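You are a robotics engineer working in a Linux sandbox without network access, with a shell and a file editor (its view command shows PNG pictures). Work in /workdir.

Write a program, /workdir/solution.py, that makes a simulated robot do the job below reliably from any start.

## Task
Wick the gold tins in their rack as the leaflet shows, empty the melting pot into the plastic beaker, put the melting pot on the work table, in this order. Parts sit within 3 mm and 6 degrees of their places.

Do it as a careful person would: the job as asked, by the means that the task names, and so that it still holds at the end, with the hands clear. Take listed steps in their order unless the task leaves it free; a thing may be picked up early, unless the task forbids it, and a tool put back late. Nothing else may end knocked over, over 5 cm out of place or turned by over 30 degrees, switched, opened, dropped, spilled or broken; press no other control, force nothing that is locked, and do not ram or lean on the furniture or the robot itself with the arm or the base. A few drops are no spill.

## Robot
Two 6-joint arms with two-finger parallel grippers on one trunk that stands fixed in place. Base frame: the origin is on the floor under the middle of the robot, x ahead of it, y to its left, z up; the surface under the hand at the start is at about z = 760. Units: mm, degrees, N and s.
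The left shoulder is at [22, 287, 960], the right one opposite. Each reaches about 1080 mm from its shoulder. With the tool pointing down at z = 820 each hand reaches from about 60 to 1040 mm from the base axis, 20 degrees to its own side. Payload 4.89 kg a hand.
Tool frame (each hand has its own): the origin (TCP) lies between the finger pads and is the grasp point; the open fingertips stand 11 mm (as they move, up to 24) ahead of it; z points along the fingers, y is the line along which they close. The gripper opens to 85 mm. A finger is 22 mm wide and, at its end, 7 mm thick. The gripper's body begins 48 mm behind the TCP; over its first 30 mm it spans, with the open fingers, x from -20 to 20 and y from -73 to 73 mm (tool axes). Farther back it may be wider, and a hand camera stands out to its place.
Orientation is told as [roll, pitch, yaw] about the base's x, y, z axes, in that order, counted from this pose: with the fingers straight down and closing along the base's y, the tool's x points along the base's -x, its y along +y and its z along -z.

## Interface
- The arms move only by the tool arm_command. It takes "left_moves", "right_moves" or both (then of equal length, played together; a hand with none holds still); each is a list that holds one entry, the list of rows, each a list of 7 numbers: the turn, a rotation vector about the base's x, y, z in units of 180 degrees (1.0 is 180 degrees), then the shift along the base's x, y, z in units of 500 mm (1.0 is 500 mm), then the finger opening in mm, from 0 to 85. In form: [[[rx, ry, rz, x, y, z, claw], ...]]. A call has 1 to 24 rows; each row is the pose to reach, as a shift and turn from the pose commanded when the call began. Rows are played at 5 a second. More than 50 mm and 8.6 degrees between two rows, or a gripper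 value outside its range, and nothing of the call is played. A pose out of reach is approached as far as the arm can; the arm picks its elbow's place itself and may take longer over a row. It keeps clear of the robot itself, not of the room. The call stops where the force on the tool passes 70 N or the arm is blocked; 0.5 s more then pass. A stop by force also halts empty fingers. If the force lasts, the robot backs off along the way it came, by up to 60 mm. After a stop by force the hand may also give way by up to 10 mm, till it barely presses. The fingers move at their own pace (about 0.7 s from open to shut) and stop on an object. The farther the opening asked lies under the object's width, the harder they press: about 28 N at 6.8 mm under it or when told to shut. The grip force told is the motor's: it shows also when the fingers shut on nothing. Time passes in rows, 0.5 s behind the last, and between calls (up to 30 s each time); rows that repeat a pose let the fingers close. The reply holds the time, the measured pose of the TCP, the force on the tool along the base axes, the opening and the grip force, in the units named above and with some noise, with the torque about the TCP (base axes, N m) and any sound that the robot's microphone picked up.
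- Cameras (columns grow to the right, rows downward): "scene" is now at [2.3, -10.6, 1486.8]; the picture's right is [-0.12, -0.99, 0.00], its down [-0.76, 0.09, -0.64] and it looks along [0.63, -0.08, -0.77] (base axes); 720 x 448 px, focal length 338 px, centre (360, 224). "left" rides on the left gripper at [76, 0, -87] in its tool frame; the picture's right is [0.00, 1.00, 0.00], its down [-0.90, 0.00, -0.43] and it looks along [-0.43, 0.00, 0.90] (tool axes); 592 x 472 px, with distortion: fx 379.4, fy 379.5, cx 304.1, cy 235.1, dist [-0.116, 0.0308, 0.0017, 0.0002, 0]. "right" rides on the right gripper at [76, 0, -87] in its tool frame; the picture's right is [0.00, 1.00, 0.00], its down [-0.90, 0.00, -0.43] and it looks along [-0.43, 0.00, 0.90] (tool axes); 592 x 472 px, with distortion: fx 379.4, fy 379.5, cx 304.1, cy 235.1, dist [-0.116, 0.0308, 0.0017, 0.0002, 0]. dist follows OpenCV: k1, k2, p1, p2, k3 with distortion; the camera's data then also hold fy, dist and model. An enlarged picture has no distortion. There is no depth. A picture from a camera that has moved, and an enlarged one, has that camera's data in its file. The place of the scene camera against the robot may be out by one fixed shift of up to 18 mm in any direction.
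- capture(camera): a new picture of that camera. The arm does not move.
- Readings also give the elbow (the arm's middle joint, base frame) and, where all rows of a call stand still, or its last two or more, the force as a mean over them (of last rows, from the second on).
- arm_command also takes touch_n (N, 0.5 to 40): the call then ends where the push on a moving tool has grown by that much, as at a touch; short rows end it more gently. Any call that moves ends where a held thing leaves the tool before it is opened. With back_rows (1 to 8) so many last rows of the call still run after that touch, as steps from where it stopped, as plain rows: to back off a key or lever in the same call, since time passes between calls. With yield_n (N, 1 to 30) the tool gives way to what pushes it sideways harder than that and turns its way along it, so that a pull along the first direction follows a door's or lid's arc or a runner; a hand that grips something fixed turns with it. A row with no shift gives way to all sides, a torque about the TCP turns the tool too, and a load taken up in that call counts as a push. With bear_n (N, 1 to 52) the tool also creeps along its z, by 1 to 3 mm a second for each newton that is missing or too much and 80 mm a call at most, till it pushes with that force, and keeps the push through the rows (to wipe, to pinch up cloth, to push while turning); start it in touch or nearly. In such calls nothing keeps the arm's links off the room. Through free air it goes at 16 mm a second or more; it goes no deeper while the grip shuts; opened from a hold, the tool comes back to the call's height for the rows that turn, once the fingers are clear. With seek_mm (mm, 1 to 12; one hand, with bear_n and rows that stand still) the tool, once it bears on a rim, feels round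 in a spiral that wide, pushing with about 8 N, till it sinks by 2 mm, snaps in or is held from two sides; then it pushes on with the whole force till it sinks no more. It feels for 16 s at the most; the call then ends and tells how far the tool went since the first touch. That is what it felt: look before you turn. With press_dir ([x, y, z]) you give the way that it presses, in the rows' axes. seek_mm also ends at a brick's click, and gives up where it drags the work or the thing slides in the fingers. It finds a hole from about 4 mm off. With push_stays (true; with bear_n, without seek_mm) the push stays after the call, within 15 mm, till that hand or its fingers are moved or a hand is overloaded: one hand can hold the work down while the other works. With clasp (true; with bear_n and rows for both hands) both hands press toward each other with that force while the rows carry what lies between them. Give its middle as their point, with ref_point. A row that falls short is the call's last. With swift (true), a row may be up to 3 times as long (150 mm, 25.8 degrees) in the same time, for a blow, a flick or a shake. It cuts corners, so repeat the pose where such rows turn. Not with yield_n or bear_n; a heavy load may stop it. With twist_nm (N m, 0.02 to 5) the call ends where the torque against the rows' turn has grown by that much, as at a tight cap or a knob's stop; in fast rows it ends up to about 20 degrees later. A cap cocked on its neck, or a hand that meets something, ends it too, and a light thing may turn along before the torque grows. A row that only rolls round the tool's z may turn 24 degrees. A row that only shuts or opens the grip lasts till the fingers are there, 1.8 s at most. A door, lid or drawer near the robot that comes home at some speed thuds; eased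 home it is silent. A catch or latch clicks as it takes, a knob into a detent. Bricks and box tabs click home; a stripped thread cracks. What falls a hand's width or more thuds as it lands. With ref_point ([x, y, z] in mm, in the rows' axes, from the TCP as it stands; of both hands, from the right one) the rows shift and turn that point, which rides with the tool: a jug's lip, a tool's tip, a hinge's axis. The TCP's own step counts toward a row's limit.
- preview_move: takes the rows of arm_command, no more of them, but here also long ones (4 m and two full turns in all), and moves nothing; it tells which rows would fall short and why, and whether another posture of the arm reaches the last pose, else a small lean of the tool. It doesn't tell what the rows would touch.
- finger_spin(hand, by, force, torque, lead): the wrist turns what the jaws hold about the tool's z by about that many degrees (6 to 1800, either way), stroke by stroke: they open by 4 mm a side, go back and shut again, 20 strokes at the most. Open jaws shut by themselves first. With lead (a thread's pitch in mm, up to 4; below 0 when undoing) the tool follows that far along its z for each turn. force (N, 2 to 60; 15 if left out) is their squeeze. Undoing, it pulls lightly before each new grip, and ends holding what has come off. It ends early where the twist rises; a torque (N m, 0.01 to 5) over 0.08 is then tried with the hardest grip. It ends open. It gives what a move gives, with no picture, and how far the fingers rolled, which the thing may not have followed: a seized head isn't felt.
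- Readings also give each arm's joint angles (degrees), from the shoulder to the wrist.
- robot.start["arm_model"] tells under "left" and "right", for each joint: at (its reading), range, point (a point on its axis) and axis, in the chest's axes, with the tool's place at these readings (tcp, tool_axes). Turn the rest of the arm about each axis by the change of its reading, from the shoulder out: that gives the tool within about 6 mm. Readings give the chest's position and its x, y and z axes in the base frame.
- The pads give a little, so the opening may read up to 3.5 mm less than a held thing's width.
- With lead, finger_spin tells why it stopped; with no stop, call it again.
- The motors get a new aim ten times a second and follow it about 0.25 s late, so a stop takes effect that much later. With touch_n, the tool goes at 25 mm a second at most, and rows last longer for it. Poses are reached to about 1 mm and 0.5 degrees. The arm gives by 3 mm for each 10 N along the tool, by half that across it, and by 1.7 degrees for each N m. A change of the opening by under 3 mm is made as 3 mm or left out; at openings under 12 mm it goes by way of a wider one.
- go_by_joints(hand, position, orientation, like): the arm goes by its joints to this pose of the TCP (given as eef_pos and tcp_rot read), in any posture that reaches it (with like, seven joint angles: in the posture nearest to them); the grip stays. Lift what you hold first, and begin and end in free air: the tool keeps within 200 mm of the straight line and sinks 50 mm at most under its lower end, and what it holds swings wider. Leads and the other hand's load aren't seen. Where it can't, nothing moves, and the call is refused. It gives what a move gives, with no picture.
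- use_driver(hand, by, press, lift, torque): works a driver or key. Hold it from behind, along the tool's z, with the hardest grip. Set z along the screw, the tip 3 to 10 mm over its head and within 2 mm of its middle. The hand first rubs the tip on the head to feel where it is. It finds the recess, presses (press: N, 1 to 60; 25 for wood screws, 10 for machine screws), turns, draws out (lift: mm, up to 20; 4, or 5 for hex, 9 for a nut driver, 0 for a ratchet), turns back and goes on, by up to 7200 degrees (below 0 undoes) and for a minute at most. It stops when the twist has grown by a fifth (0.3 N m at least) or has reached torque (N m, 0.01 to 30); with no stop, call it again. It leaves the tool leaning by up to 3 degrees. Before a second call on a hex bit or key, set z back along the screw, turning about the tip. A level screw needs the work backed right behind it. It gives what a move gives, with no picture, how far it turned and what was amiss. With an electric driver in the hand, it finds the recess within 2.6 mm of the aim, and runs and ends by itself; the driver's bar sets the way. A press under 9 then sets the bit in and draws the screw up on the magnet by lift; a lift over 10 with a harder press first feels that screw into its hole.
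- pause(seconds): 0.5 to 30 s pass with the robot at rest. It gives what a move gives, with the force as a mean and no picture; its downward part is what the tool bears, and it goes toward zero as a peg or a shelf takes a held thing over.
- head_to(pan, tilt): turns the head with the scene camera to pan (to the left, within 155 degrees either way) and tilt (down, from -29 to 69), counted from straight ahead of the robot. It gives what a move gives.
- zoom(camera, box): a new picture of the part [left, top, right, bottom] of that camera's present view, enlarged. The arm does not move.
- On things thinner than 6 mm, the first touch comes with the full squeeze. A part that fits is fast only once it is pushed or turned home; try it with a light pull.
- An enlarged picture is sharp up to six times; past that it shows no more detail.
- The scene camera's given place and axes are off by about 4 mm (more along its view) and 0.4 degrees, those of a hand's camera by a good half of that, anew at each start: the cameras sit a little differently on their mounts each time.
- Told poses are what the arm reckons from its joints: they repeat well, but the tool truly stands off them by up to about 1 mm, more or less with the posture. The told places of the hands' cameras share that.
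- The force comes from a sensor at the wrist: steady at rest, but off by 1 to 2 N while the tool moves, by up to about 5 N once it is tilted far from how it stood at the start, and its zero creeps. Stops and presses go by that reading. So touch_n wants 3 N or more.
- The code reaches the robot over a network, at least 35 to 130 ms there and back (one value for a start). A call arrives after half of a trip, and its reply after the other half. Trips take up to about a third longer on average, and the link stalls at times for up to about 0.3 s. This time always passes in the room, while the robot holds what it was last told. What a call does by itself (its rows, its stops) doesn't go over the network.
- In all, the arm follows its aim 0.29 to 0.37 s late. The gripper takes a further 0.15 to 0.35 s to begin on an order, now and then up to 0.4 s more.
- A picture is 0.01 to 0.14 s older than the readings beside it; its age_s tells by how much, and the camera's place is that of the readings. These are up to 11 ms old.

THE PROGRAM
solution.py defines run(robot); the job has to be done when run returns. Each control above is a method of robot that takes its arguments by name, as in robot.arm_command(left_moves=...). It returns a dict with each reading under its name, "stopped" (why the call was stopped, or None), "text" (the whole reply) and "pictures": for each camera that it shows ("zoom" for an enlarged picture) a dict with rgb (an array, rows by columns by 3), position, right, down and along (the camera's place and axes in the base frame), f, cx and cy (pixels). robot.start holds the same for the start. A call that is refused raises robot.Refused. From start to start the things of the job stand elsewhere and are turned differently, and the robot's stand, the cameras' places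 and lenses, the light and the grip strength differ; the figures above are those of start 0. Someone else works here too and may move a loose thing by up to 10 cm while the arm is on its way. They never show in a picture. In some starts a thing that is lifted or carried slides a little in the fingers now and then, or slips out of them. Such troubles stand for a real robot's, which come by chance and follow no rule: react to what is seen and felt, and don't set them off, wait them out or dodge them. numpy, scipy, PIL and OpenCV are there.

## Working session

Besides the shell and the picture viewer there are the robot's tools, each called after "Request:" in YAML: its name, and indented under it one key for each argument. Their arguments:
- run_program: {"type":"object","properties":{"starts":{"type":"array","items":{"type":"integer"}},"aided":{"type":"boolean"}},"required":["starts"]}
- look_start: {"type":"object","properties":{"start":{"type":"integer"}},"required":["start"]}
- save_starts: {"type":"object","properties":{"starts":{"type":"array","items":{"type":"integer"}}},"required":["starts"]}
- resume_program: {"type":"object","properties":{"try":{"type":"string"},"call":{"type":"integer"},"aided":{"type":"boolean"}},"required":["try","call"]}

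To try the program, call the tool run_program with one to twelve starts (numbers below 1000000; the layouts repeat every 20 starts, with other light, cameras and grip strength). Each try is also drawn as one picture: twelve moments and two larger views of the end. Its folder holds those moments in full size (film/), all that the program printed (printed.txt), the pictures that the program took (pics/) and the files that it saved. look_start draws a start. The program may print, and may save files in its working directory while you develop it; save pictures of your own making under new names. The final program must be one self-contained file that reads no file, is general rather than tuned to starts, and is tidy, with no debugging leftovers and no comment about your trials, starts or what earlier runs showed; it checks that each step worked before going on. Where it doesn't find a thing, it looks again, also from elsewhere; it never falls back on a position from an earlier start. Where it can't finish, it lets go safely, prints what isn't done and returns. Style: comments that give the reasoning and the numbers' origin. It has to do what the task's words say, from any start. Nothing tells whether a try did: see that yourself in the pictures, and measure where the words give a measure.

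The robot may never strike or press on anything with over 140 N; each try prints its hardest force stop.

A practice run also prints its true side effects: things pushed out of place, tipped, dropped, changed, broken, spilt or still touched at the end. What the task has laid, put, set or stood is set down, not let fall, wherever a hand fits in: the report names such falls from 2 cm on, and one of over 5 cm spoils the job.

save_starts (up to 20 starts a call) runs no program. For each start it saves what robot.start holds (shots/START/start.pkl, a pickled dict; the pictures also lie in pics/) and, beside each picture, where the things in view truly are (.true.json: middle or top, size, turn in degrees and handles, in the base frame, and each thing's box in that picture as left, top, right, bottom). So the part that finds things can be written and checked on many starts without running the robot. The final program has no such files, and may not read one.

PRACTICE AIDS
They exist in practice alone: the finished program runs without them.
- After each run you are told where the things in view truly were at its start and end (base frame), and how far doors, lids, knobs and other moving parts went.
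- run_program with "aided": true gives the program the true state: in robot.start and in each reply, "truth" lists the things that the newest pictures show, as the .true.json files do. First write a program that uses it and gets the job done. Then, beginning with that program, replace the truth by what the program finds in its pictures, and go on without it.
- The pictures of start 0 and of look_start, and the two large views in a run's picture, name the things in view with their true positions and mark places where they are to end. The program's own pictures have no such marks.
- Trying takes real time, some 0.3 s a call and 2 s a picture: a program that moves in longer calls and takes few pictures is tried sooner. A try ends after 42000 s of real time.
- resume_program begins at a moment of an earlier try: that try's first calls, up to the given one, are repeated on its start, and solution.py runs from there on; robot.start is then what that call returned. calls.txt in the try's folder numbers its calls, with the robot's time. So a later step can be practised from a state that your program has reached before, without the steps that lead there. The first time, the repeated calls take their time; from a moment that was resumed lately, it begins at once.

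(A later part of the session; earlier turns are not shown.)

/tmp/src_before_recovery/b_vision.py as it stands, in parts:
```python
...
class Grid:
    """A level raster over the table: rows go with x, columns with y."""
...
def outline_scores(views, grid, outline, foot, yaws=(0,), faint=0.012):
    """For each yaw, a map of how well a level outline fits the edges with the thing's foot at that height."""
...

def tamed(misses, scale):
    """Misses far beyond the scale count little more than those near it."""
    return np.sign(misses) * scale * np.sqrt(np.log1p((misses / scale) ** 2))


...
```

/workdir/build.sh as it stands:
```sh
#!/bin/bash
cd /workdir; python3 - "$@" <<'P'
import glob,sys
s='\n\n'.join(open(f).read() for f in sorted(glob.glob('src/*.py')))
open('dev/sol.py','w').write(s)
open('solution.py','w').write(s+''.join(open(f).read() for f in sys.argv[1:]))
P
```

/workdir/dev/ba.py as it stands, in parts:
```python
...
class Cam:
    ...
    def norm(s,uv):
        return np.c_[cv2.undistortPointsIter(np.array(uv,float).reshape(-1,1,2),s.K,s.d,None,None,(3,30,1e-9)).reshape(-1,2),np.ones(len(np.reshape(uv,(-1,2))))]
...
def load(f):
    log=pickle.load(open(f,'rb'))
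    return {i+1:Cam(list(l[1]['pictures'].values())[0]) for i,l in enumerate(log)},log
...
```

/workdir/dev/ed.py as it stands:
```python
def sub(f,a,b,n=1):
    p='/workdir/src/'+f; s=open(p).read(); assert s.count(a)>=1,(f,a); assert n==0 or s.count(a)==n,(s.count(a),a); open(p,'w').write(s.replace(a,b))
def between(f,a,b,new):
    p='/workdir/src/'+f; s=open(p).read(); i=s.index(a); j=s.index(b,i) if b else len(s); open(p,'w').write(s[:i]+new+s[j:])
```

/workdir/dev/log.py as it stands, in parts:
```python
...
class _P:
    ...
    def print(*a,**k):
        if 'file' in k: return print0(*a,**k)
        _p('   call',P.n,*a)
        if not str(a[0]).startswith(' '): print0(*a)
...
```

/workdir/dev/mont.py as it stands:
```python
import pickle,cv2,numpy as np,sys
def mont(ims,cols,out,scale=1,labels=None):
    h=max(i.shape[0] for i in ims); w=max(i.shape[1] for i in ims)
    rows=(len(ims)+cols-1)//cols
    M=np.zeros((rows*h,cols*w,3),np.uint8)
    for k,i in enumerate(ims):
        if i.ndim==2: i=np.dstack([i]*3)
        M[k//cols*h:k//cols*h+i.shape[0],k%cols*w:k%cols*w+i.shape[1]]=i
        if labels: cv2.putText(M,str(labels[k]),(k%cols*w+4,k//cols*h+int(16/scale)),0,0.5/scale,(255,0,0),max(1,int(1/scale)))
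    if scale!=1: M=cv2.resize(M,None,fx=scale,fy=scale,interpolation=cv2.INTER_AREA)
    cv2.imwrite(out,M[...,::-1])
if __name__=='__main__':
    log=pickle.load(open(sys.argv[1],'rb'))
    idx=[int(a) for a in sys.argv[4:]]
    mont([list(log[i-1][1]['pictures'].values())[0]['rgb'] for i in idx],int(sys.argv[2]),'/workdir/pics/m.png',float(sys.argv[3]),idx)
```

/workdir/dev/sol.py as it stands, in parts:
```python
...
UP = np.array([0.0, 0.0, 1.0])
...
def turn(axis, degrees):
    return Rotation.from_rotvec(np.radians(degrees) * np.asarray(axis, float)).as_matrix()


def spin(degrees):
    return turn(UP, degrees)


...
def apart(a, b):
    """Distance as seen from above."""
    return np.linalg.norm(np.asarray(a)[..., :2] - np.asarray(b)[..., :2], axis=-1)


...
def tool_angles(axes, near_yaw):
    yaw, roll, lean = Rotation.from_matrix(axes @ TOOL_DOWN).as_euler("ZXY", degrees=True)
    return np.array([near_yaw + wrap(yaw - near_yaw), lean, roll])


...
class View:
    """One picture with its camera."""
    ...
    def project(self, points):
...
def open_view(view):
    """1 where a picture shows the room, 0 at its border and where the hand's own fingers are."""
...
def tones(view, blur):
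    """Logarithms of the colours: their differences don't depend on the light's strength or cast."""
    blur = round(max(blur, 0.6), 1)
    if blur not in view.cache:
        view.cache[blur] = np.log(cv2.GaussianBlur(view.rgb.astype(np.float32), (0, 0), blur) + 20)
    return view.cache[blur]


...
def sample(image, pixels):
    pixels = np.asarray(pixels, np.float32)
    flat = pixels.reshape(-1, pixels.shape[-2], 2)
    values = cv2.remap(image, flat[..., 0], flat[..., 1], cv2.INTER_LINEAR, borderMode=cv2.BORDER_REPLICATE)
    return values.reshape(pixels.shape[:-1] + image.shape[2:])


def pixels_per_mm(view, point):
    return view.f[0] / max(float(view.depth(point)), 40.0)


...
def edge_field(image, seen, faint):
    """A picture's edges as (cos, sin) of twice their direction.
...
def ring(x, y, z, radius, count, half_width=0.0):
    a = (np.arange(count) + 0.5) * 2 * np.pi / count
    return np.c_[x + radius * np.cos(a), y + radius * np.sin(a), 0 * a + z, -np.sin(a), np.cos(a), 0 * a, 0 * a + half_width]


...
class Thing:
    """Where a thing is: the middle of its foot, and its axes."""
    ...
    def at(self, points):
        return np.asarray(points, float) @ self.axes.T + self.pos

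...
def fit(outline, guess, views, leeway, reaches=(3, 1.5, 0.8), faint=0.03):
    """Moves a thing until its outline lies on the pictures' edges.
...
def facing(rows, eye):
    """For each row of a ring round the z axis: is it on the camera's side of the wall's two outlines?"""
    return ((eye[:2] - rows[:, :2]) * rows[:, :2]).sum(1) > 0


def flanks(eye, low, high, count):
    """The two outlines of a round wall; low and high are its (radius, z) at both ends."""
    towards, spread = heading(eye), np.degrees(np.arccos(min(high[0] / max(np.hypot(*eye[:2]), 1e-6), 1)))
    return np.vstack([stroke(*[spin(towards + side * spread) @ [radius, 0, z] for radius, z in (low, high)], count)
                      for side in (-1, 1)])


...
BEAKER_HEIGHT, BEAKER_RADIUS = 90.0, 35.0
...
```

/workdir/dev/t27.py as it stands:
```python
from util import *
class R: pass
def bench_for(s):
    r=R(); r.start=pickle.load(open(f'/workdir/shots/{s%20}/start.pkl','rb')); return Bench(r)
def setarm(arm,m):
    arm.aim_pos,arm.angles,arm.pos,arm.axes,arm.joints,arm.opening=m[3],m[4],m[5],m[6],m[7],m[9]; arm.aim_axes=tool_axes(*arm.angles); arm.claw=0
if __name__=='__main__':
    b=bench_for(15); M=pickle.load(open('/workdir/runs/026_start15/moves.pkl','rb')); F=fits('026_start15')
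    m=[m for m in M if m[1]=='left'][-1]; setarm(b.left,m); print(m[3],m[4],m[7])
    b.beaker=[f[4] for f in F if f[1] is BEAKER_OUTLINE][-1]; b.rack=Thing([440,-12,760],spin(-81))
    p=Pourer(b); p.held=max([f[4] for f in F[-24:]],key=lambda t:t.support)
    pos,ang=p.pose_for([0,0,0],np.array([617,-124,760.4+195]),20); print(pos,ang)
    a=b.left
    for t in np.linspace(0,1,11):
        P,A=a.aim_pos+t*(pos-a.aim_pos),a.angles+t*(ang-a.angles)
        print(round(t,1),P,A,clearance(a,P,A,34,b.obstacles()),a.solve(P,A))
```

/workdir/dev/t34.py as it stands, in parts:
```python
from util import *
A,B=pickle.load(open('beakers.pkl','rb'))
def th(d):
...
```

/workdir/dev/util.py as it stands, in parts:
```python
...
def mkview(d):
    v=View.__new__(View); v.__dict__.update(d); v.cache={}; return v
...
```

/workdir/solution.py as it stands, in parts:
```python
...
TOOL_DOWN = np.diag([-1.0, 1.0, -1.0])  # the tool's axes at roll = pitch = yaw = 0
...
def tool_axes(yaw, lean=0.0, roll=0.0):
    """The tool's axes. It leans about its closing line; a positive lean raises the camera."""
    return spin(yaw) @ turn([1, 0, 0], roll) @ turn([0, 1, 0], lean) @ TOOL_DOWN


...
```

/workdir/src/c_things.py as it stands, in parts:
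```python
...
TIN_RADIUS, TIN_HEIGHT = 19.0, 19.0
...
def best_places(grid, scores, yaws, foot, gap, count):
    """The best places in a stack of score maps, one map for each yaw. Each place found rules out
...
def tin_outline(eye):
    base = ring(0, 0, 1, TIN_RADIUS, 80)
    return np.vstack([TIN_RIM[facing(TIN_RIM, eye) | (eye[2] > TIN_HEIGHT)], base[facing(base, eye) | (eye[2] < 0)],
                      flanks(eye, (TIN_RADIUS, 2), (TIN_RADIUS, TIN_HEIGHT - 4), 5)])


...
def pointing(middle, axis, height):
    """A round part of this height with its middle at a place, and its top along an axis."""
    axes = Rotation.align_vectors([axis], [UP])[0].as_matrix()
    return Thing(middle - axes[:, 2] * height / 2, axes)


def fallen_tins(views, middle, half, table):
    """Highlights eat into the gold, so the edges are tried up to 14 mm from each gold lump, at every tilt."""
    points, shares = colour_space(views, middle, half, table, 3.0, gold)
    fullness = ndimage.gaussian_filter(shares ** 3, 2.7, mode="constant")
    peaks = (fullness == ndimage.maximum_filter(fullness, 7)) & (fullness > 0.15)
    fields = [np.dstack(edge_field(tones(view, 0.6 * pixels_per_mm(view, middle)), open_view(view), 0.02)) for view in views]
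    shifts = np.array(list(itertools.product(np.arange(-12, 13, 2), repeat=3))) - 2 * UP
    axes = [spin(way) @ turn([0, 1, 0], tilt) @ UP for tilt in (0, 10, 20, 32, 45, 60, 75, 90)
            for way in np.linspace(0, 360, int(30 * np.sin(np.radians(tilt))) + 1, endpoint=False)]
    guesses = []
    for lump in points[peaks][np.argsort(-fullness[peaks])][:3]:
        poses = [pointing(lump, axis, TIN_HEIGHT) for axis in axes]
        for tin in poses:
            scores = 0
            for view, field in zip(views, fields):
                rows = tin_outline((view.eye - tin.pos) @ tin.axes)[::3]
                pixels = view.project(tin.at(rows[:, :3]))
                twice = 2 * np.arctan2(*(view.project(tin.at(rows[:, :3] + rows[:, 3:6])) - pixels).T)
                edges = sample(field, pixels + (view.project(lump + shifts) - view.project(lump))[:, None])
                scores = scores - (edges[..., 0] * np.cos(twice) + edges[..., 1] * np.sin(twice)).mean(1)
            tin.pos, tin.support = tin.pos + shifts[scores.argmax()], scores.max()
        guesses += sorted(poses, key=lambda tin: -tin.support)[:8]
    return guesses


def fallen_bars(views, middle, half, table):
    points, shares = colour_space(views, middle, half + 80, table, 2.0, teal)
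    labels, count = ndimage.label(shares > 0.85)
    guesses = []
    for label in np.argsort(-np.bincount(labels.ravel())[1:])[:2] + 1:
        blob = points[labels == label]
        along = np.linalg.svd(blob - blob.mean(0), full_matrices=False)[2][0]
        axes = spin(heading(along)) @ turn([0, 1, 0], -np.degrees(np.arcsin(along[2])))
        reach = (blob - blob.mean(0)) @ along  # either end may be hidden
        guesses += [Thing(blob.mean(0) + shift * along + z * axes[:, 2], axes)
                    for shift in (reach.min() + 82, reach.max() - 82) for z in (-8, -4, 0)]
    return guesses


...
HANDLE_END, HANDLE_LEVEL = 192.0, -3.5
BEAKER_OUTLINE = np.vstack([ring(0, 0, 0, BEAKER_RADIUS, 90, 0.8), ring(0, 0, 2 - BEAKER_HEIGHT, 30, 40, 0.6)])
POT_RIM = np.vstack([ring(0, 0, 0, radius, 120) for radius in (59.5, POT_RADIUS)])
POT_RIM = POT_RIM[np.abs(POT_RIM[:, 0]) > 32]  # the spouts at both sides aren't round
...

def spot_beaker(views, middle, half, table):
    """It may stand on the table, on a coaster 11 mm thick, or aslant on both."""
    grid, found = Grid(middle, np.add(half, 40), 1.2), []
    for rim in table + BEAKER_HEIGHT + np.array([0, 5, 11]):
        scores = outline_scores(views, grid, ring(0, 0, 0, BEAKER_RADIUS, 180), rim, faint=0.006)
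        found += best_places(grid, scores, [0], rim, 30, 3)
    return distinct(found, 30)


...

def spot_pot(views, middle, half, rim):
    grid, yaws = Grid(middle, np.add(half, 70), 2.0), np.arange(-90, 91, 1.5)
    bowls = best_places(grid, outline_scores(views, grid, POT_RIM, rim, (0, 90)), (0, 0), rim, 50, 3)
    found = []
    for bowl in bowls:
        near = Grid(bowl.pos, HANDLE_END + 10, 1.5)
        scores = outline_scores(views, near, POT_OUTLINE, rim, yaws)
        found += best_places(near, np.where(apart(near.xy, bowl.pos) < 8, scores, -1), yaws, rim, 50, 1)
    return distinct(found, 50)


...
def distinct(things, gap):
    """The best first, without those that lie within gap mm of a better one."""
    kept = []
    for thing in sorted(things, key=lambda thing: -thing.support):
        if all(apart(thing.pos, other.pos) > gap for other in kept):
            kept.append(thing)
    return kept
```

View /workdir/pics/m.png

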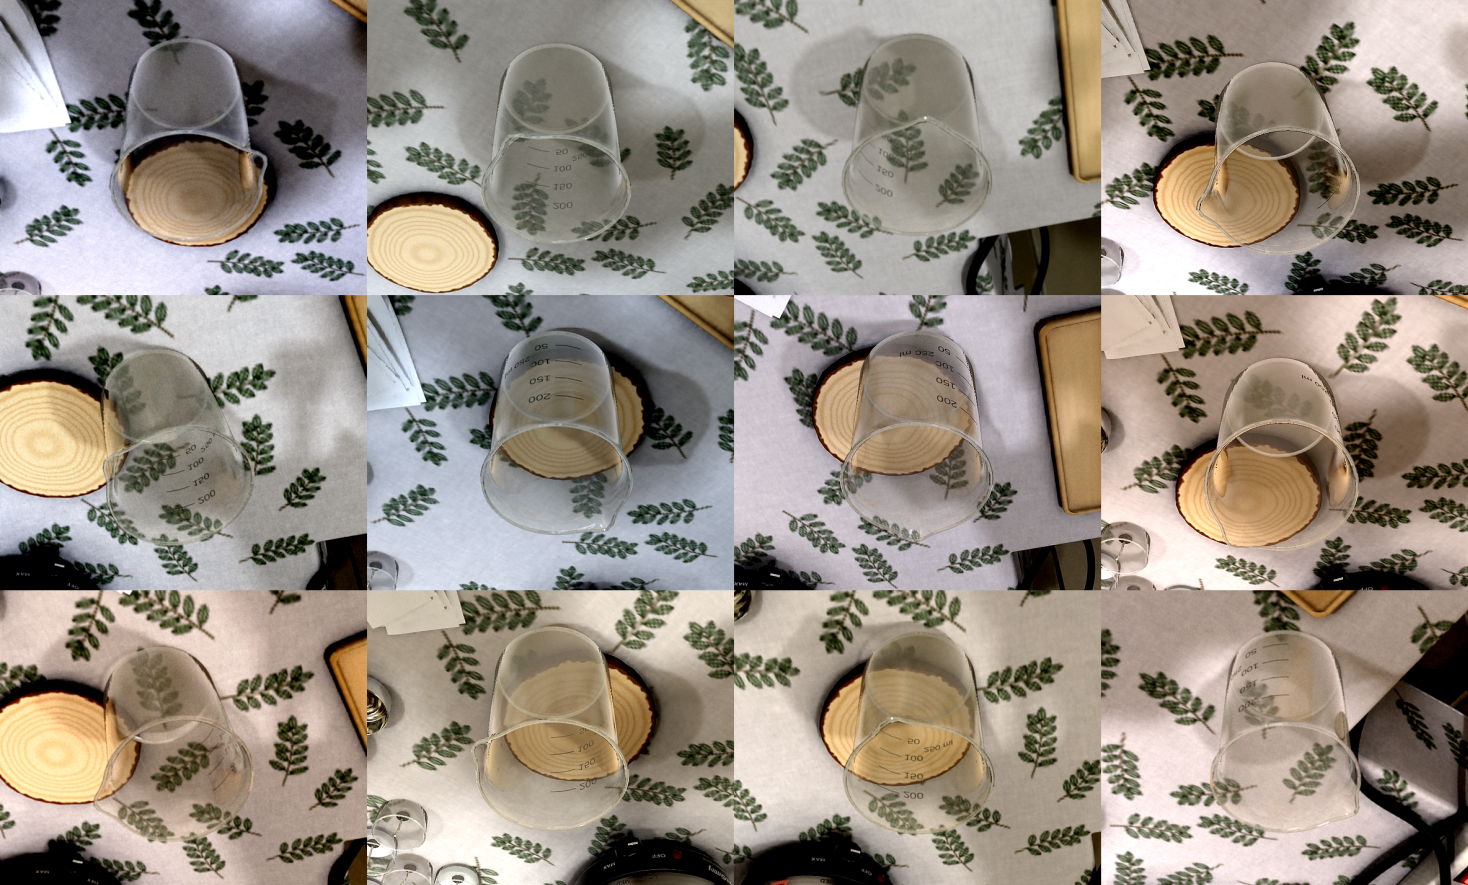

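```bash
cd /workdir/dev && cat > t36.py <<'EOF'
from util import *
import time
A,B=pickle.load(open('beakers.pkl','rb'))
def th(d):
    t=Thing.__new__(Thing); t.__dict__=dict(d); return t
def beaker_outline(eye):
    foot=ring(0,0,2-BEAKER_HEIGHT,33.3,60)
    return np.vstack([ring(0,0,0,BEAKER_RADIUS,90,0.8),foot[facing(foot,eye)],flanks(eye,(32.8,6-BEAKER_HEIGHT),(33.6,-12),24)])
def agreement(outline,thing,views,shifts,blur,faint):
    scores=[]
    for view in views:
        key=('field',blur,faint)
        if key not in view.cache: view.cache[key]=np.dstack(edge_field(tones(view,blur*pixels_per_mm(view,thing.pos)),open_view(view),faint))
        rows=outline((view.eye-thing.pos)@thing.axes)
        pixels=view.project(thing.at(rows[:,:3]))
        twice=2*np.arctan2(*(view.project(thing.at(rows[:,:3]+rows[:,3:6]))-pixels).T)
        edges=sample(view.cache[key],pixels+(view.project(thing.pos+shifts)-view.project(thing.pos))[:,None])
        scores.append(-(edges[...,0]*np.cos(twice)+edges[...,1]*np.sin(twice)).mean(1))
    return np.array(scores)
def fitb(guess,views):
    leans=[np.eye(3)]+[turn(spin(way)[:,0],12) for way in range(0,360,60)]
    return [fit(beaker_outline,Thing(guess.pos,axes),views,(4,4,4,6,6,0),(5,2.5,1.2),0.015) for axes in leans]
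if __name__=='__main__':
    rng=np.random.default_rng(0); Z=np.zeros((1,3))
    for run,vs,d,ok in B:
        vs=[mkview(v) for v in vs]; t=th(d)
        def best(g):
            fs=fitb(g,vs); sc=[agreement(beaker_outline,f,vs,Z,0.3,0.004)[:,0] for f in fs]; k=int(np.argmax([s.mean() for s in sc])); return fs[k],sc[k]
        f,s=best(t)
        g,s2=best(Thing(t.pos+spin(rng.uniform(0,360))@[45,0,0]))
        print(run,ok,len(vs),'%.2f'%d['support'],'-> sup %.2f tilt %.0f'%(f.support,f.tilt),(f.pos-t.pos).round(1),s,' false: %.2f'%g.support,s2,flush=True)
EOF
time python3 t36.py
```

```text
022_start1 True 2 0.65 -> sup 0.72 tilt 1 [ 0.1  0.1 -0.1] [0.75 0.78]  false: 0.27 [0.06 0.33]
022_start1 False 1 0.29 -> sup 0.32 tilt 12 [0.1 0.  0.1] [0.02]  false: 0.58 [0.64]
022_start1 False 1 0.37 -> sup 0.35 tilt 11 [ 2.   2.7 -6.8] [0.16]  false: 0.29 [0.24]
022_start1 True 1 0.72 -> sup 0.65 tilt 1 [ 0.8  3.5 -3.9] [0.61]  false: 0.32 [0.14]
022_start3 True 2 0.63 -> sup 0.68 tilt 1 [ 0.2 -0.3 -0.1] [0.72 0.75]  false: 0.27 [-0.01 -0.06]
022_start3 False 2 0.29 -> sup 0.23 tilt 11 [ 2.4 -0.5 -1.8] [-0.01  0.04]  false: 0.28 [0.04 0.24]
022_start3 True 2 0.63 -> sup 0.65 tilt 1 [ 0.5 -0.  -0.5] [0.75 0.7 ]  false: 0.22 [ 0.05 -0.03]
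022_start4 True 2 0.61 -> sup 0.67 tilt 1 [-0.  -0.1  0.1] [0.74 0.73]  false: 0.29 [0.11 0.12]
022_start5 True 2 0.65 -> sup 0.68 tilt 1 [-0.  0. -0.] [0.75 0.77]  false: 0.23 [-0.14  0.2 ]
022_start5 True 2 0.58 -> sup 0.60 tilt 1 [ 0.2  0.2 -0.3] [0.79 0.63]  false: 0.26 [ 0.03 -0.  ]
022_start6 True 2 0.60 -> sup 0.60 tilt 12 [0.  0.1 0.3] [0.73 0.75]  false: 0.30 [-0.04  0.09]
022_start6 True 2 0.54 -> sup 0.70 tilt 12 [ 0.4 -0.5  0.3] [0.73 0.7 ]  false: 0.32 [ 0.19 -0.06]
022_start7 True 2 0.62 -> sup 0.64 tilt 1 [-0.2  0.1  0. ] [0.75 0.81]  false: 0.27 [0.1  0.08]
022_start7 True 2 0.58 -> sup 0.64 tilt 1 [-0.3 -0.   0.2] [0.77 0.74]  false: 0.21 [-0.01 -0.07]
023_start10 True 2 0.64 -> sup 0.70 tilt 1 [0.  0.1 0.1] [0.76 0.8 ]  false: 0.22 [ 0.1  -0.15]
023_start11 True 2 0.65 -> sup 0.65 tilt 1 [0.1 0.1 0. ] [0.72 0.74]  false: 0.29 [-0.1  0.1]
023_start12 True 2 0.63 -> sup 0.66 tilt 12 [ 0.1 -0.  -0.1] [0.71 0.79]  false: 0.24 [0.1  0.03]
023_start13 True 2 0.58 -> sup 0.66 tilt 1 [ 0.1 -0.1 -0.2] [0.79 0.75]  false: 0.24 [-0.    0.07]
023_start4 True 2 0.63 -> sup 0.67 tilt 1 [-0.1 -0.1  0.1] [0.74 0.72]  false: 0.22 [ 0.03 -0.02]
023_start7 True 2 0.60 -> sup 0.65 tilt 1 [-0.3  0.1  0.2] [0.73 0.81]  false: 0.38 [0.15 0.14]
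023_start8 True 2 0.62 -> sup 0.64 tilt 1 [ 0.1 -0.1 -0.2] [0.77 0.78]  false: 0.30 [-0.08  0.06]
023_start9 True 2 0.60 -> sup 0.67 tilt 1 [-0.1 -0.5 -0.4] [0.79 0.82]  false: 0.28 [-0.11  0.15]
024_start14 True 2 0.60 -> sup 0.71 tilt 1 [0. 0. 0.] [0.83 0.8 ]  false: 0.28 [-0.07 -0.02]
024_start15 True 2 0.59 -> sup 0.60 tilt 1 [-0.1  0.1 -0.1] [0.68 0.79]  false: 0.24 [-0.06  0.18]
024_start16 True 2 0.67 -> sup 0.69 tilt 1 [ 0.1 -0.  -0.1] [0.78 0.74]  false: 0.21 [0.03 0.12]
024_start17 True 2 0.59 -> sup 0.70 tilt 1 [ 0.2  0.1 -0.4] [0.78 0.74]  false: 0.31 [0.23 0.05]
024_start18 True 2 0.53 -> sup 0.54 tilt 1 [ 0.2 -1.4  0.4] [0.79 0.7 ]  false: 0.26 [ 0.11 -0.17]
024_start19 True 2 0.68 -> sup 0.69 tilt 1 [-0. -0.  0.] [0.71 0.65]  false: 0.34 [ 0.21 -0.15]
025_start40 True 2 0.67 -> sup 0.74 tilt 1 [ 0.2 -0.1 -0.2] [0.76 0.8 ]  false: 0.31 [0.17 0.01]
025_start41 True 2 0.63 -> sup 0.67 tilt 1 [-0.   0.2  0. ] [0.71 0.77]  false: 0.28 [0.06 0.32]
025_start42 True 2 0.61 -> sup 0.68 tilt 1 [ 0.6  0.3 -0.6] [0.73 0.74]  false: 0.23 [ 0.15 -0.08]
025_start43 True 2 0.61 -> sup 0.65 tilt 1 [ 0.1 -0.  -0.1] [0.74 0.8 ]  false: 0.22 [0.08 0.  ]
025_start45 True 2 0.60 -> sup 0.66 tilt 1 [ 0.  -0.1 -0. ] [0.76 0.8 ]  false: 0.25 [0.03 0.07]
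026_start0 True 2 0.59 -> sup 0.70 tilt 1 [ 0.1  0.  -0.2] [0.75 0.82]  false: 0.28 [ 0.16 -0.06]
026_start0 True 2 0.62 -> sup 0.58 tilt 1 [ 0.1  0.2 -0.2] [0.78 0.7 ]  false: 0.31 [ 0.11 -0.04]
026_start13 True 2 0.59 -> sup 0.59 tilt 1 [ 0.2  0.  -0.2] [0.81 0.74]  false: 0.32 [-0.   -0.03]
026_start13 True 2 0.66 -> sup 0.68 tilt 1 [ 0.2  0.1 -0.3] [0.72 0.68]  false: 0.15 [ 0.07 -0.02]
026_start15 True 2 0.60 -> sup 0.66 tilt 1 [-0.   0.1 -0.1] [0.67 0.79]  false: 0.26 [0.1  0.12]
026_start15 True 2 0.55 -> sup 0.62 tilt 1 [ 0.3 -0.2 -0.2] [0.68 0.69]  false: 0.24 [ 0.02 -0.12]
026_start16 True 2 0.67 -> sup 0.69 tilt 1 [ 0.   0.1 -0. ] [0.77 0.76]  false: 0.23 [0.14 0.04]
026_start16 True 2 0.59 -> sup 0.57 tilt 1 [0.2 0.1 0.1] [0.76 0.74]  false: 0.21 [0.13 0.18]
026_start19 True 2 0.68 -> sup 0.70 tilt 1 [ 0.1 -0.  -0. ] [0.71 0.66]  false: 0.22 [ 0.06 -0.04]
026_start19 True 2 0.54 -> sup 0.59 tilt 1 [ 0.2  0.  -0.1] [0.69 0.61]  false: 0.29 [0.02 0.06]
026_start4 True 2 0.59 -> sup 0.61 tilt 1 [-0.2  0.   0.1] [0.73 0.74]  false: 0.23 [0.1  0.04]
026_start4 True 2 0.58 -> sup 0.66 tilt 1 [ 0.   0.  -0.1] [0.72 0.81]  false: 0.19 [-0.04  0.05]
026_start7 True 2 0.60 -> sup 0.61 tilt 1 [-0.1  0.2  0.2] [0.75 0.82]  false: 0.28 [ 0.14 -0.07]
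026_start7 True 2 0.59 -> sup 0.62 tilt 1 [-0.1  0.  -0. ] [0.78 0.73]  false: 0.27 [0.02 0.07]
026_start9 True 2 0.63 -> sup 0.68 tilt 1 [-0.3 -0.6 -0.3] [0.8 0.8]  false: 0.20 [0.01 0.19]
026_start9 True 2 0.63 -> sup 0.67 tilt 1 [ 0.5 -0.  -0.4] [0.78 0.73]  false: 0.26 [-0.    0.03]
027_start101 True 2 0.64 -> sup 0.69 tilt 1 [ 0.   0.  -0.1] [0.75 0.76]  false: 0.27 [-0.01 -0.05]
027_start101 True 1 0.72 -> sup 0.72 tilt 1 [ 0.7  2.1 -2.4] [0.69]  false: 0.34 [0.21]
027_start102 True 2 0.49 -> sup 0.62 tilt 1 [ 0.1  0.4 -0.5] [0.77 0.76]  false: 0.24 [-0.03  0.02]
027_start102 True 2 0.61 -> sup 0.67 tilt 1 [ 0.2  0.  -0.1] [0.74 0.7 ]  false: 0.25 [-0.04  0.11]
027_start103 True 2 0.63 -> sup 0.64 tilt 1 [ 0.  -0.1 -0. ] [0.72 0.78]  false: 0.29 [-0.08  0.07]
027_start103 False 2 0.33 -> sup 0.25 tilt 10 [ 0.1 -2.1  2.5] [ 0.09 -0.02]  false: 0.31 [0.18 0.04]
027_start103 True 2 0.62 -> sup 0.64 tilt 1 [ 0.5 -0.  -0.7] [0.75 0.64]  false: 0.30 [-0.06  0.12]
027_start105 True 2 0.62 -> sup 0.68 tilt 1 [-0.1  0.1  0.1] [0.72 0.76]  false: 0.32 [0.21 0.11]
027_start105 True 2 0.59 -> sup 0.63 tilt 1 [ 0.1 -0.3 -0.6] [0.74 0.63]  false: 0.23 [ 0.06 -0.02]
027_start106 True 2 0.59 -> sup 0.63 tilt 12 [ 0.1 -0.2  0.5] [0.74 0.76]  false: 0.27 [-0.16  0.16]
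027_start106 True 2 0.52 -> sup 0.59 tilt 12 [ 0.8 -0.3 -0.1] [0.76 0.59]  false: 0.28 [ 0.23 -0.05]
027_start108 True 2 0.64 -> sup 0.67 tilt 1 [-0.  0.  0.] [0.79 0.78]  false: 0.43 [0.77 0.06]
027_start108 True 2 0.60 -> sup 0.68 tilt 1 [ 0.4  0.2 -0.3] [0.8  0.72]  false: 0.32 [-0.01  0.04]
027_start110 True 2 0.63 -> sup 0.66 tilt 1 [ 0.1 -0.  -0.1] [0.75 0.77]  false: 0.27 [0.05 0.17]
027_start110 True 2 0.61 -> sup 0.65 tilt 2 [ 0.1 -0.  -0.1] [0.72 0.67]  false: 0.25 [0.03 0.07]
027_start111 True 2 0.63 -> sup 0.60 tilt 1 [-0.2 -0.1  0.3] [0.68 0.74]  false: 0.24 [ 0.03 -0.03]
027_start111 False 2 0.35 -> sup 0.24 tilt 12 [ 1.3 -1.2  0.5] [ 0.22 -0.1 ]  false: 0.31 [ 0.13 -0.07]
027_start111 True 2 0.58 -> sup 0.64 tilt 1 [0.  0.  0.1] [0.71 0.67]  false: 0.29 [-0.07  0.09]
027_start112 True 2 0.56 -> sup 0.65 tilt 12 [-0.  -0.   0.2] [0.72 0.82]  false: 0.27 [ 0.12 -0.02]
027_start112 True 2 0.55 -> sup 0.66 tilt 12 [-0.2 -0.1  1.1] [0.71 0.66]  false: 0.24 [-0.02  0.06]
027_start114 True 2 0.63 -> sup 0.70 tilt 1 [ 0.  0. -0.] [0.73 0.7 ]  false: 0.46 [0.09 0.04]
027_start114 False 2 0.31 -> sup 0.31 tilt 13 [ 1.2  1.  -2.5] [-0.01 -0.02]  false: 0.27 [0.03 0.01]
027_start114 False 1 0.49 -> sup 0.41 tilt 11 [ 2.2  7.  -8.5] [0.17]  false: 0.37 [0.24]
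027_start115 True 2 0.60 -> sup 0.67 tilt 1 [ 0.1  0.1 -0.3] [0.69 0.81]  false: 0.27 [ 0.01 -0.  ]
027_start115 True 2 0.60 -> sup 0.68 tilt 1 [-0.1  0.2  0.1] [0.69 0.68]  false: 0.25 [ 0.07 -0.09]
027_start117 True 2 0.58 -> sup 0.66 tilt 1 [ 0.1  0.1 -0.4] [0.74 0.67]  false: 0.26 [-0.03 -0.09]
027_start117 False 1 0.34 -> sup 0.33 tilt 11 [-0.1  6.1 -7.8] [0.04]  false: 0.31 [0.04]
027_start117 True 1 0.75 -> sup 0.67 tilt 1 [ 0.9  4.1 -4.5] [0.75]  false: 0.30 [-0.04]
real	1m7.908s
user	1m5.942s
sys	0m1.149s
```

```bash
cd /workdir/dev && python3 - <<'EOF'
from ed import *
B='../src/b_vision.py'; C='../src/c_things.py'
sub(B,'''def tamed(misses, scale):''','''def agreement(outline, thing, view, shifts, blur, faint):
    """How well a picture's edges run along an outline, with the thing at each of these small shifts.

    Unlike a fit's support, this is near 0 in clutter, whose edges run every way. blur is in mm.
    """
    key = round(blur * pixels_per_mm(view, thing.pos), 1), faint
    if key not in view.cache:
        view.cache[key] = np.dstack(edge_field(tones(view, key[0]), open_view(view), faint))
    rows = outline((view.eye - thing.pos) @ thing.axes)
    pixels = view.project(thing.at(rows[:, :3]))
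    twice = 2 * np.arctan2(*(view.project(thing.at(rows[:, :3] + rows[:, 3:6])) - pixels).T)
    edges = sample(view.cache[key], pixels + (view.project(thing.pos + shifts) - view.project(thing.pos))[:, None])
    return -(edges[..., 0] * np.cos(twice) + edges[..., 1] * np.sin(twice)).mean(1)


def slide_to_edges(outline, thing, views, shifts, blur, faint):
    """The thing at the shift that agrees best with the pictures."""
    scores = np.mean([agreement(outline, thing, view, shifts, blur, faint) for view in views], 0)
    return Thing(thing.pos + shifts[scores.argmax()], thing.axes, float(scores.max()))


def tamed(misses, scale):''')
between(C,'''    fields = [np.dstack(edge_field(tones(view, 0.6''','''def fallen_bars''','''    shifts = np.array(list(itertools.product(np.arange(-12, 13, 2), repeat=3))) - 2 * UP
    axes = [spin(way) @ turn([0, 1, 0], tilt) @ UP for tilt in (0, 10, 20, 32, 45, 60, 75, 90)
            for way in np.linspace(0, 360, int(30 * np.sin(np.radians(tilt))) + 1, endpoint=False)]
    guesses = []
    for lump in points[peaks][np.argsort(-fullness[peaks])][:3]:
        poses = [slide_to_edges(lambda eye: tin_outline(eye)[::3], pointing(lump, axis, TIN_HEIGHT), views, shifts, 0.6, 0.02)
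                 for axis in axes]
        guesses += sorted(poses, key=lambda tin: -tin.support)[:8]
    return guesses


''')
sub(C,'''BEAKER_OUTLINE = np.vstack([ring(0, 0, 0, BEAKER_RADIUS, 90, 0.8), ring(0, 0, 2 - BEAKER_HEIGHT, 30, 40, 0.6)])
''','''BEAKER_LEANS = [np.eye(3)] + [turn(spin(way)[:, 0], 12) for way in range(0, 360, 45)]  # on a coaster's edge
''')
between(C,'def spot_beaker(','def spot_pot(','''def beaker_outline(eye):
    foot = ring(0, 0, 2 - BEAKER_HEIGHT, 33.3, 60)
    return np.vstack([ring(0, 0, 0, BEAKER_RADIUS, 90, 0.8), foot[facing(foot, eye)],
                      flanks(eye, (32.8, 6 - BEAKER_HEIGHT), (33.6, -12), 24)])


def spot_beaker(views, middle, half, table):
    """It may stand on the table, on a coaster 11 mm thick, or aslant on both. Its rim is faint, so many
    likely rims are tried with the whole outline."""
    grid, rims = Grid(middle, np.add(half, 40), 1.2), []
    for rim in table + BEAKER_HEIGHT + np.array([0, 5, 11]):
        scores = outline_scores(views, grid, ring(0, 0, 0, BEAKER_RADIUS, 180), rim, faint=0.006)
        rims += best_places(grid, scores, [0], rim, 12, 25)
    shifts = np.array(list(itertools.product((-3, -1.5, 0, 1.5, 3), repeat=3)))
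    return distinct([slide_to_edges(beaker_outline, Thing(rim.pos, axes), views, shifts, 0.3, 0.004)
                     for rim in rims for axes in BEAKER_LEANS], 30)


def beaker_shows(beaker, view):
    """About 0.7 for the true one in an enlarged picture, under 0.3 for other things."""
    return float(agreement(beaker_outline, beaker, view, np.zeros((1, 3)), 0.3, 0.004)[0])


def fit_beaker(guess, views):
    """Its support is how well it shows in the worst of the pictures."""
    fits = [fit(beaker_outline, Thing(guess.pos, axes), views, (4, 4, 4, 6, 6, 0), (5, 2.5, 1.2), 0.015)
            for axes in BEAKER_LEANS]
    for beaker in fits:
        beaker.support = min(beaker_shows(beaker, view) for view in views)
    return max(fits, key=lambda beaker: beaker.support)


''')
EOF
cd .. && ./build.sh dev/log.py && cd dev && cat > t37.py <<'EOF'
from util import *
import time,json
A,B=pickle.load(open('beakers.pkl','rb'))
def jview(run,name,like):
    p=json.load(open(f'/workdir/runs/{run}/pics/{name}.json')); p['rgb']=cv2.imread(f'/workdir/runs/{run}/pics/{name}.png')[...,::-1].copy(); return View(p)
for run,back,true in A:
    vs=[mkview(v) for v in back]; t0=time.time()
    g=spot_beaker(vs,true['pos']+[40,-30,0],280,760.5)
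    print(run,[(int(apart(x.pos,true['pos'])),round(x.support,2)) for x in g[:4]],round(time.time()-t0,1),flush=True)
EOF
python3 t37.py
```

```text
022_start1 [(6, 0.59), (195, 0.39), (253, 0.38), (218, 0.3)] 4.3
022_start3 [(1, 0.62), (152, 0.39), (278, 0.3), (89, 0.26)] 4.4
022_start4 [(0, 0.63), (146, 0.39), (135, 0.38), (204, 0.32)] 4.4
022_start5 [(1, 0.72), (92, 0.39), (145, 0.31), (279, 0.3)] 4.2
022_start6 [(0, 0.62), (246, 0.32), (172, 0.31), (74, 0.31)] 4.4
022_start7 [(1, 0.51), (239, 0.34), (70, 0.31), (223, 0.27)] 4.1
023_start10 [(2, 0.66), (198, 0.35), (142, 0.34), (282, 0.3)] 4.3
023_start11 [(1, 0.62), (225, 0.3), (175, 0.29), (265, 0.25)] 4.2
023_start12 [(1, 0.56), (162, 0.37), (194, 0.36), (200, 0.33)] 4.2
023_start13 [(0, 0.64), (189, 0.37), (212, 0.34), (255, 0.29)] 4.4
023_start4 [(0, 0.63), (135, 0.38), (147, 0.38), (247, 0.33)] 4.2
023_start7 [(1, 0.51), (237, 0.37), (68, 0.33), (218, 0.27)] 4.3
023_start8 [(0, 0.58), (234, 0.4), (41, 0.31), (188, 0.31)] 4.0
023_start9 [(0, 0.7), (137, 0.39), (273, 0.38), (112, 0.37)] 4.2
024_start14 [(0, 0.64), (191, 0.37), (165, 0.34), (255, 0.29)] 4.1
024_start15 [(1, 0.54), (185, 0.4), (229, 0.34), (64, 0.32)] 4.2
024_start16 [(0, 0.69), (159, 0.4), (278, 0.38), (129, 0.32)] 4.2
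024_start17 [(0, 0.7), (93, 0.35), (121, 0.34), (164, 0.32)] 4.0
024_start18 [(2, 0.58), (152, 0.34), (280, 0.29), (206, 0.27)] 4.2
024_start19 [(1, 0.58), (215, 0.33), (203, 0.33), (65, 0.31)] 4.0
025_start40 [(1, 0.54), (258, 0.36), (181, 0.3), (31, 0.29)] 3.9
025_start41 [(0, 0.61), (188, 0.37), (252, 0.36), (210, 0.31)] 4.1
025_start42 [(0, 0.69), (122, 0.34), (276, 0.33), (126, 0.33)] 4.0
025_start43 [(0, 0.67), (148, 0.39), (292, 0.35), (279, 0.3)] 4.2
025_start45 [(1, 0.75), (95, 0.37), (146, 0.32), (280, 0.3)] 3.9
026_start0 [(1, 0.51), (258, 0.38), (274, 0.34), (176, 0.32)] 4.1
026_start13 [(1, 0.63), (189, 0.38), (253, 0.29), (280, 0.25)] 4.3
026_start15 [(1, 0.55), (194, 0.39), (228, 0.35), (82, 0.33)] 4.1
026_start16 [(0, 0.7), (159, 0.4), (278, 0.38), (129, 0.32)] 4.4
026_start19 [(1, 0.58), (216, 0.33), (203, 0.32), (253, 0.31)] 4.1
026_start4 [(0, 0.63), (133, 0.38), (145, 0.38), (245, 0.34)] 4.2
026_start7 [(1, 0.51), (239, 0.35), (72, 0.32), (217, 0.28)] 4.4
026_start9 [(0, 0.71), (112, 0.38), (136, 0.38), (274, 0.38)] 4.0
027_start101 [(4, 0.59), (198, 0.38), (254, 0.35), (197, 0.3)] 4.4
027_start102 [(1, 0.7), (275, 0.35), (122, 0.34), (126, 0.34)] 4.2
027_start103 [(1, 0.64), (182, 0.38), (149, 0.35), (216, 0.31)] 4.3
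027_start105 [(0, 0.65), (93, 0.34), (276, 0.31), (145, 0.27)] 4.2
027_start106 [(0, 0.67), (176, 0.34), (249, 0.33), (275, 0.28)] 4.2
027_start108 [(0, 0.61), (234, 0.39), (181, 0.33), (42, 0.31)] 4.1
027_start110 [(1, 0.6), (142, 0.39), (277, 0.34), (193, 0.28)] 4.1
027_start111 [(0, 0.6), (177, 0.3), (240, 0.29), (271, 0.26)] 3.9
027_start112 [(1, 0.6), (238, 0.38), (154, 0.35), (83, 0.34)] 3.9
027_start114 [(0, 0.55), (169, 0.34), (257, 0.29), (180, 0.27)] 3.7
027_start115 [(1, 0.56), (66, 0.38), (188, 0.37), (227, 0.35)] 3.9
027_start117 [(7, 0.68), (114, 0.36), (165, 0.35), (85, 0.33)] 3.9
```

```bash
cd /workdir/dev && cat > t38.py <<'EOF'
from t27 import *
M=pickle.load(open('/workdir/runs/027_start105/moves.pkl','rb'))
for m in [m for m in M if m[1]=='left'][-16:]:
    print(m[0],'t%.0f'%m[2],m[3].round(),m[4].round(1),'got',m[5].round(),tool_angles(m[6],180).round(1),m[7].round(),m[8])
b=bench_for(105); print(b.left.model['range'])
EOF
python3 t38.py; grep -n "" ../runs/027_start105/calls.txt | tail -22 | cut -c1-260
```

```text
take t538 [655. 394. 893.] [160.6  63.    0. ] got [654. 394. 893.] [160.6  62.8  -0.2] [-26.  20.   0. 114.   8. -50. -25.] [-4.6  1.2 -0.2]
take t541 [655. 394. 905.] [160.6  63.    0. ] got [654. 395. 904.] [160.6  63.   -0.3] [-27.  19.   0. 113.   7. -50. -25.] [-5.6  1.  -2.6]
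take t544 [655. 394. 953.] [160.6  63.    0. ] got [654. 394. 952.] [160.6  63.   -0.3] [-26.  15.   0. 110.  -1. -50. -25.] [-5.4  1.6 -3. ]
travel t550 [448. 299. 953.] [160.   66.9  -0.1] got [448. 300. 952.] [160.2  66.7  -0. ] [-32. -18.   0. 145.   2. -44. -27.] [-4.8  1.4 -2.8]
empty t553 [448. 299. 928.] [160.   67.   -0.1] got [448. 299. 928.] [160.2  66.9  -0.1] [-32. -14.   0. 147.   8. -43. -27.] [-4.8  1.4 -2. ]
empty t555 [447. 297. 932.] [160.  67. -20.] got [447. 297. 932.] [160.1  67.  -20. ] [-22. -18.   0. 148.  15. -59. -35.] [-5.5  1.7 -2.7]
empty t562 [429. 246. 936.] [160.  67. -88.] got [445. 294. 933.] [160.   66.8 -29.2] [-16. -18.   0. 149.  19. -68. -40.] [-5.9  1.5 -2.6]
give_up t567 [ 445.  294. 1008.] [160.  67.   0.] got [445. 293. 933.] [160.   66.8 -29.2] [-16. -18.   0. 149.  19. -68. -40.] [-6.1  1.4 -2.9]
travel t572 [656. 395. 951.] [160.6  67.    0. ] got [656. 395. 951.] [160.6  67.2  -0.2] [-27.  15.   0. 113.   6. -48. -23.] [-6.6  1.7 -2.1]
lower t575 [656. 395. 905.] [160.6  67.    0. ] got [656. 395. 905.] [160.5  67.2  -0.3] [-27.  19.   0. 116.  14. -48. -23.] [-5.8  0.9 -1.7]
lower t580 [656. 395. 896.] [160.6  67.    0. ] got [656. 395. 896.] [160.6  67.2  -0.3] [-27.  20.   0. 116.  15. -48. -23.] [-4.6  1.2 -1.9]
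lower t583 [656. 395. 891.] [160.6  67.    0. ] got [656. 395. 891.] [160.6  67.4  -0.3] [-27.  21.   0. 117.  16. -48. -22.] [-5.4  2.  -1.4]
lower t586 [656. 395. 888.] [160.6  67.    0. ] got [656. 395. 891.] [160.6  67.6  -0.3] [-28.  21.   0. 117.  16. -48. -22.] [-5.1  0.6 -0.3]
let_go t589 [656. 395. 891.] [160.6  67.    0. ] got [656. 395. 891.] [160.6  66.5  -0.1] [-27.  21.   0. 116.  14. -48. -23.] [-4.9  1.3 -0.1]
let_go t593 [656. 395. 961.] [160.6  67.    0. ] got [656. 395. 961.] [160.6  66.5  -0.2] [-27.  14.   0. 112.   4. -48. -23.] [-5.   0.6 -1.3]
travel t596 [ 480.  440. 1180.] [180.  50.   0.] got [ 480.  440. 1180.] [180.1  49.7   0. ] [-39. -17.   0. 101. -53. -61. -28.] [-3.4  1.1 -1.1]
[[-170.0, 170.0], [-95.0, 112.0], [0.0, 0.0], [2.0, 164.0], [-66.0, 273.0], [-170.0, 170.0], [-175.0, 175.0]]
302:302 549.9 s arm_command
303:303 550.0 s capture
304:304 550.1 s zoom
305:305 552.7 s arm_command
306:306 555.4 s arm_command
307:307 555.5 s zoom
308:308 559.8 s arm_command
309:309 561.5 s arm_command
310:310 566.0 s arm_command
311:311 566.9 s arm_command
312:312 572.5 s arm_command
313:313 575.4 s arm_command
314:314 576.8 s pause
315:315 579.5 s arm_command
316:316 580.9 s pause
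317:317 583.2 s arm_command
318:318 584.5 s pause
319:319 585.8 s arm_command
320:320 587.3 s pause
321:321 589.2 s arm_command
322:322 592.6 s arm_command
323:323 595.7 s arm_command
```

```bash
cd /workdir/dev && cat > t39.py <<'EOF'
from util import *
for f in sorted(glob.glob('/workdir/runs/02[2-7]*/moves.pkl')):
    M=pickle.load(open(f,'rb')); s=f.split('/')[-2]
    out=[]
    for side in('left','right'):
        ms=[m for m in M if m[1]==side]; m=max(ms,key=lambda m:m[7][3]); out.append((m[0],int(m[7][3]),int(min(x[7][3] for x in ms))))
    short=[(m[0],m[1],m[7].round().astype(int).tolist()) for m in M if np.linalg.norm(m[3]-m[5])>6 and not m[11].get('touch_n')]
    print(s,out,short)
EOF
python3 t39.py | cut -c1-250
cd .. && cp solution.py /tmp/solution_dev.py && cat > dev/exp6.py <<'EOF'


def run(robot):
    import pickle
    s = robot.start
    pos = np.array(s["left_eef_pos"]); ax = Rotation.from_euler("xyz", s["left_tcp_rot"], degrees=True).as_matrix() @ TOOL_DOWN
    rows = []
    for t in np.linspace(0, 1, 7)[1:]:
        p = pos + t * (np.array([429, 246, 936.]) - pos); a = (160, 67, -20 - 68 * t)
        rows.append(np.r_[Rotation.from_matrix(tool_axes(*a) @ ax.T).as_rotvec() / np.pi, (p - pos) / 500, 0].tolist())
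    r = robot.preview_move(left_moves=[rows])
    print({k: v for k, v in r.items() if k != "pictures"})
    r = robot.preview_move(left_moves=[[[0, 0, 0, 0.1, 0, 0, 0]]])
    print({k: v for k, v in r.items() if k != "pictures"})
EOF
./build.sh dev/exp6.py
```

```text
022_start1 [('fetch', 124, 20), ('fetch', 129, 13)] []
022_start3 [('fetch', 143, 32), ('fetch', 155, 70)] []
022_start4 [('travel', 115, 54), ('travel', 95, 95)] []
022_start5 [('empty', 151, 52), ('fetch', 148, 71)] []
022_start6 [('travel', 143, 9), ('fetch', 154, 86)] []
022_start7 [('fetch', 137, 33), ('fetch', 131, 34)] []
023_start10 [('fetch', 130, 68), ('travel', 95, 95)] []
023_start11 [('fetch', 135, 66), ('travel', 95, 95)] []
023_start12 [('fetch', 144, 86), ('travel', 95, 95)] []
023_start13 [('travel', 131, 63), ('travel', 95, 95)] []
023_start4 [('fetch', 119, 54), ('travel', 95, 95)] []
023_start7 [('fetch', 137, 69), ('travel', 95, 95)] []
023_start8 [('fetch', 137, 81), ('travel', 95, 95)] []
023_start9 [('travel', 123, 56), ('travel', 95, 95)] []
024_start14 [('fetch', 143, 83), ('fetch', 155, 82)] []
024_start15 [('travel', 146, 81), ('fetch', 157, 79)] [('fetch', 'right', [-11, -23, 0, 153, 130, 90, -71])]
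024_start16 [('fetch', 149, 76), ('fetch', 142, 59)] []
024_start17 [('fetch', 136, 67), ('fetch', 133, 46)] []
024_start18 [('travel', 135, 68), ('fetch', 136, 55)] []
024_start19 [('fetch', 135, 72), ('fetch', 148, 72)] [('fetch', 'right', [12, 18, 0, 112, 124, 101, 117]), ('fetch', 'right', [2, -11, 0, 144, 133, 90, -59])]
025_start40 [('fetch', 128, 70), ('travel', 95, 95)] []
025_start41 [('travel', 126, 53), ('travel', 95, 95)] []
025_start42 [('fetch', 129, 68), ('travel', 95, 95)] []
025_start43 [('fetch', 143, 81), ('travel', 95, 95)] []
025_start45 [('fetch', 150, 87), ('travel', 95, 95)] []
026_start0 [('fetch', 127, 35), ('fetch', 153, 63)] []
026_start13 [('fetch', 126, 23), ('fetch', 140, 75)] []
026_start15 [('travel', 144, 51), ('fetch', 156, 69)] []
026_start16 [('fetch', 149, 61), ('fetch', 142, 50)] []
026_start19 [('fetch', 135, 47), ('fetch', 148, 45)] [('fetch', 'right', [9, 15, 0, 116, 130, 96, 99])]
026_start4 [('empty', 123, 29), ('fetch', 135, 45)] []
026_start7 [('fetch', 137, 32), ('fetch', 132, 34)] []
026_start9 [('fetch', 122, 27), ('fetch', 146, 82)] []
027_start101 [('fetch', 125, 47), ('fetch', 129, 30)] []
027_start102 [('fetch', 129, 35), ('fetch', 153, 85)] []
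027_start103 [('fetch', 143, 52), ('fetch', 154, 69)] [('let_go', 'left', [63, 57, 0, 60, -7, -138, 27])]
027_start105 [('fetch', 150, 63), ('fetch', 148, 71)] [('empty', 'left', [-16, -18, 0, 149, 19, -68, -40]), ('give_up', 'left', [-16, -18, 0, 149, 19, -68, -40])]
027_start106 [('fetch', 132, 39), ('fetch', 154, 86)] []
027_start108 [('fetch', 137, 36), ('fetch', 158, 64)] []
027_start110 [('travel', 133, 30), ('fetch', 143, 54)] []
027_start111 [('travel', 137, 48), ('fetch', 140, 46)] []
027_start112 [('fetch', 144, 58), ('fetch', 158, 78)] [('travel', 'left', [67, 48, 0, 65, -39, -153, 59]), ('travel', 'left', [67, 48, 0, 64, -40, -153, 59])]
027_start114 [('fetch', 143, 55), ('fetch', 155, 41)] []
027_start115 [('fetch', 140, 52), ('fetch', 157, 69)] []
027_start117 [('empty', 149, 43), ('fetch', 132, 49)] []
```

Request:
resume_program:
  try: "027_start105"
  call: 307
  aided: false

```text
start 105: the program ran to its end; ended at 556 s after 2 calls; force stops 0; side effects: melting pot is still touched; picture: runs/028_start105/film.png
truly, at the start (base frame, mm): wicking rack middle [404.0, 29.0, 790.0], turned 48.0 degrees; gold tealight tin middle [443.0, 273.0, 773.0], turned -88.0 degrees; gold tealight tin middle [445.0, 201.0, 773.0], turned -88.0 degrees; gold tealight tin middle [351.0, 274.0, 773.0], turned -61.0 degrees; gold tealight tin middle [373.0, 199.0, 773.0], turned -88.0 degrees; tabbed wick middle [307.0, -102.0, 780.0], turned -157.0 degrees; tabbed wick middle [488.0, -174.0, 780.0], turned 11.0 degrees; tabbed wick middle [345.0, -207.0, 784.0], turned -90.0 degrees; tabbed wick middle [345.0, -251.0, 784.0], turned -90.0 degrees; wick bar middle [405.0, -185.0, 779.0], turned -90.0 degrees; wick bar middle [455.0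, -185.0, 779.0], turned -90.0 degrees; melting pot middle [713.0, 373.0, 864.0], turned -110.0 degrees; plastic beaker middle [528.0, 195.0, 805.0], turned 103.0 degrees; work table top [715.0, -272.0, 760.0], turned -90.0 degrees; empty tealight tin middle [751.0, 545.0, 872.0], turned -80.0 degrees; empty tealight tin middle [725.0, 556.0, 868.0], turned -93.0 degrees
truly, at the end (base frame, mm): wicking rack middle [404.0, 29.0, 790.0], turned 48.0 degrees; gold tealight tin middle [403.0, 72.0, 781.0], turned -104.0 degrees; gold tealight tin middle [360.0, 26.0, 781.0], turned 2.0 degrees; gold tealight tin middle [448.0, 31.0, 781.0], turned -61.0 degrees; gold tealight tin middle [407.0, -15.0, 781.0], turned -88.0 degrees; tabbed wick middle [402.0, 72.0, 793.0], turned -157.0 degrees; tabbed wick middle [448.0, 31.0, 793.0], turned -90.0 degrees; wick bar middle [381.0, 49.0, 800.0], turned 48.0 degrees; wick bar middle [428.0, 8.0, 800.0], turned -132.0 degrees; melting pot middle [510.0, 284.0, 906.0], turned -110.0 degrees; plastic beaker middle [528.0, 195.0, 805.0], turned 103.0 degrees; work table top [715.0, -272.0, 760.0], turned -90.0 degrees; tin board middle [408.0, 236.0, 764.0], turned -88.0 degrees; paper tissue middle [624.0, 48.0, 765.0], its own corners [[638.0, 96.0, 762.0], [634.0, 97.0, 762.0], [634.0, 96.0, 763.0], [638.0, 95.0, 764.0]], 28% lying open; paper tissue middle [623.0, 63.0, 762.0], its own corners [[645.0, 108.0, 760.0], [641.0, 109.0, 761.0], [640.0, 109.0, 761.0], [644.0, 107.0, 762.0]], 29% lying open; power strip switch middle [552.0, 513.0, 790.0], turned to 12.0 degrees (shut -12.0, open 12.0)
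truly, parts that move: power strip switch turns from -12 (shut) to 12 (open) degrees: 12 at the start, 12 to 12 on the way, 12 at the end
{'stopped': None, 'text': 'every row is in reach', 'every row is in reach': ''}
{'stopped': None, 'text': 'every row is in reach', 'every row is in reach': ''}
```

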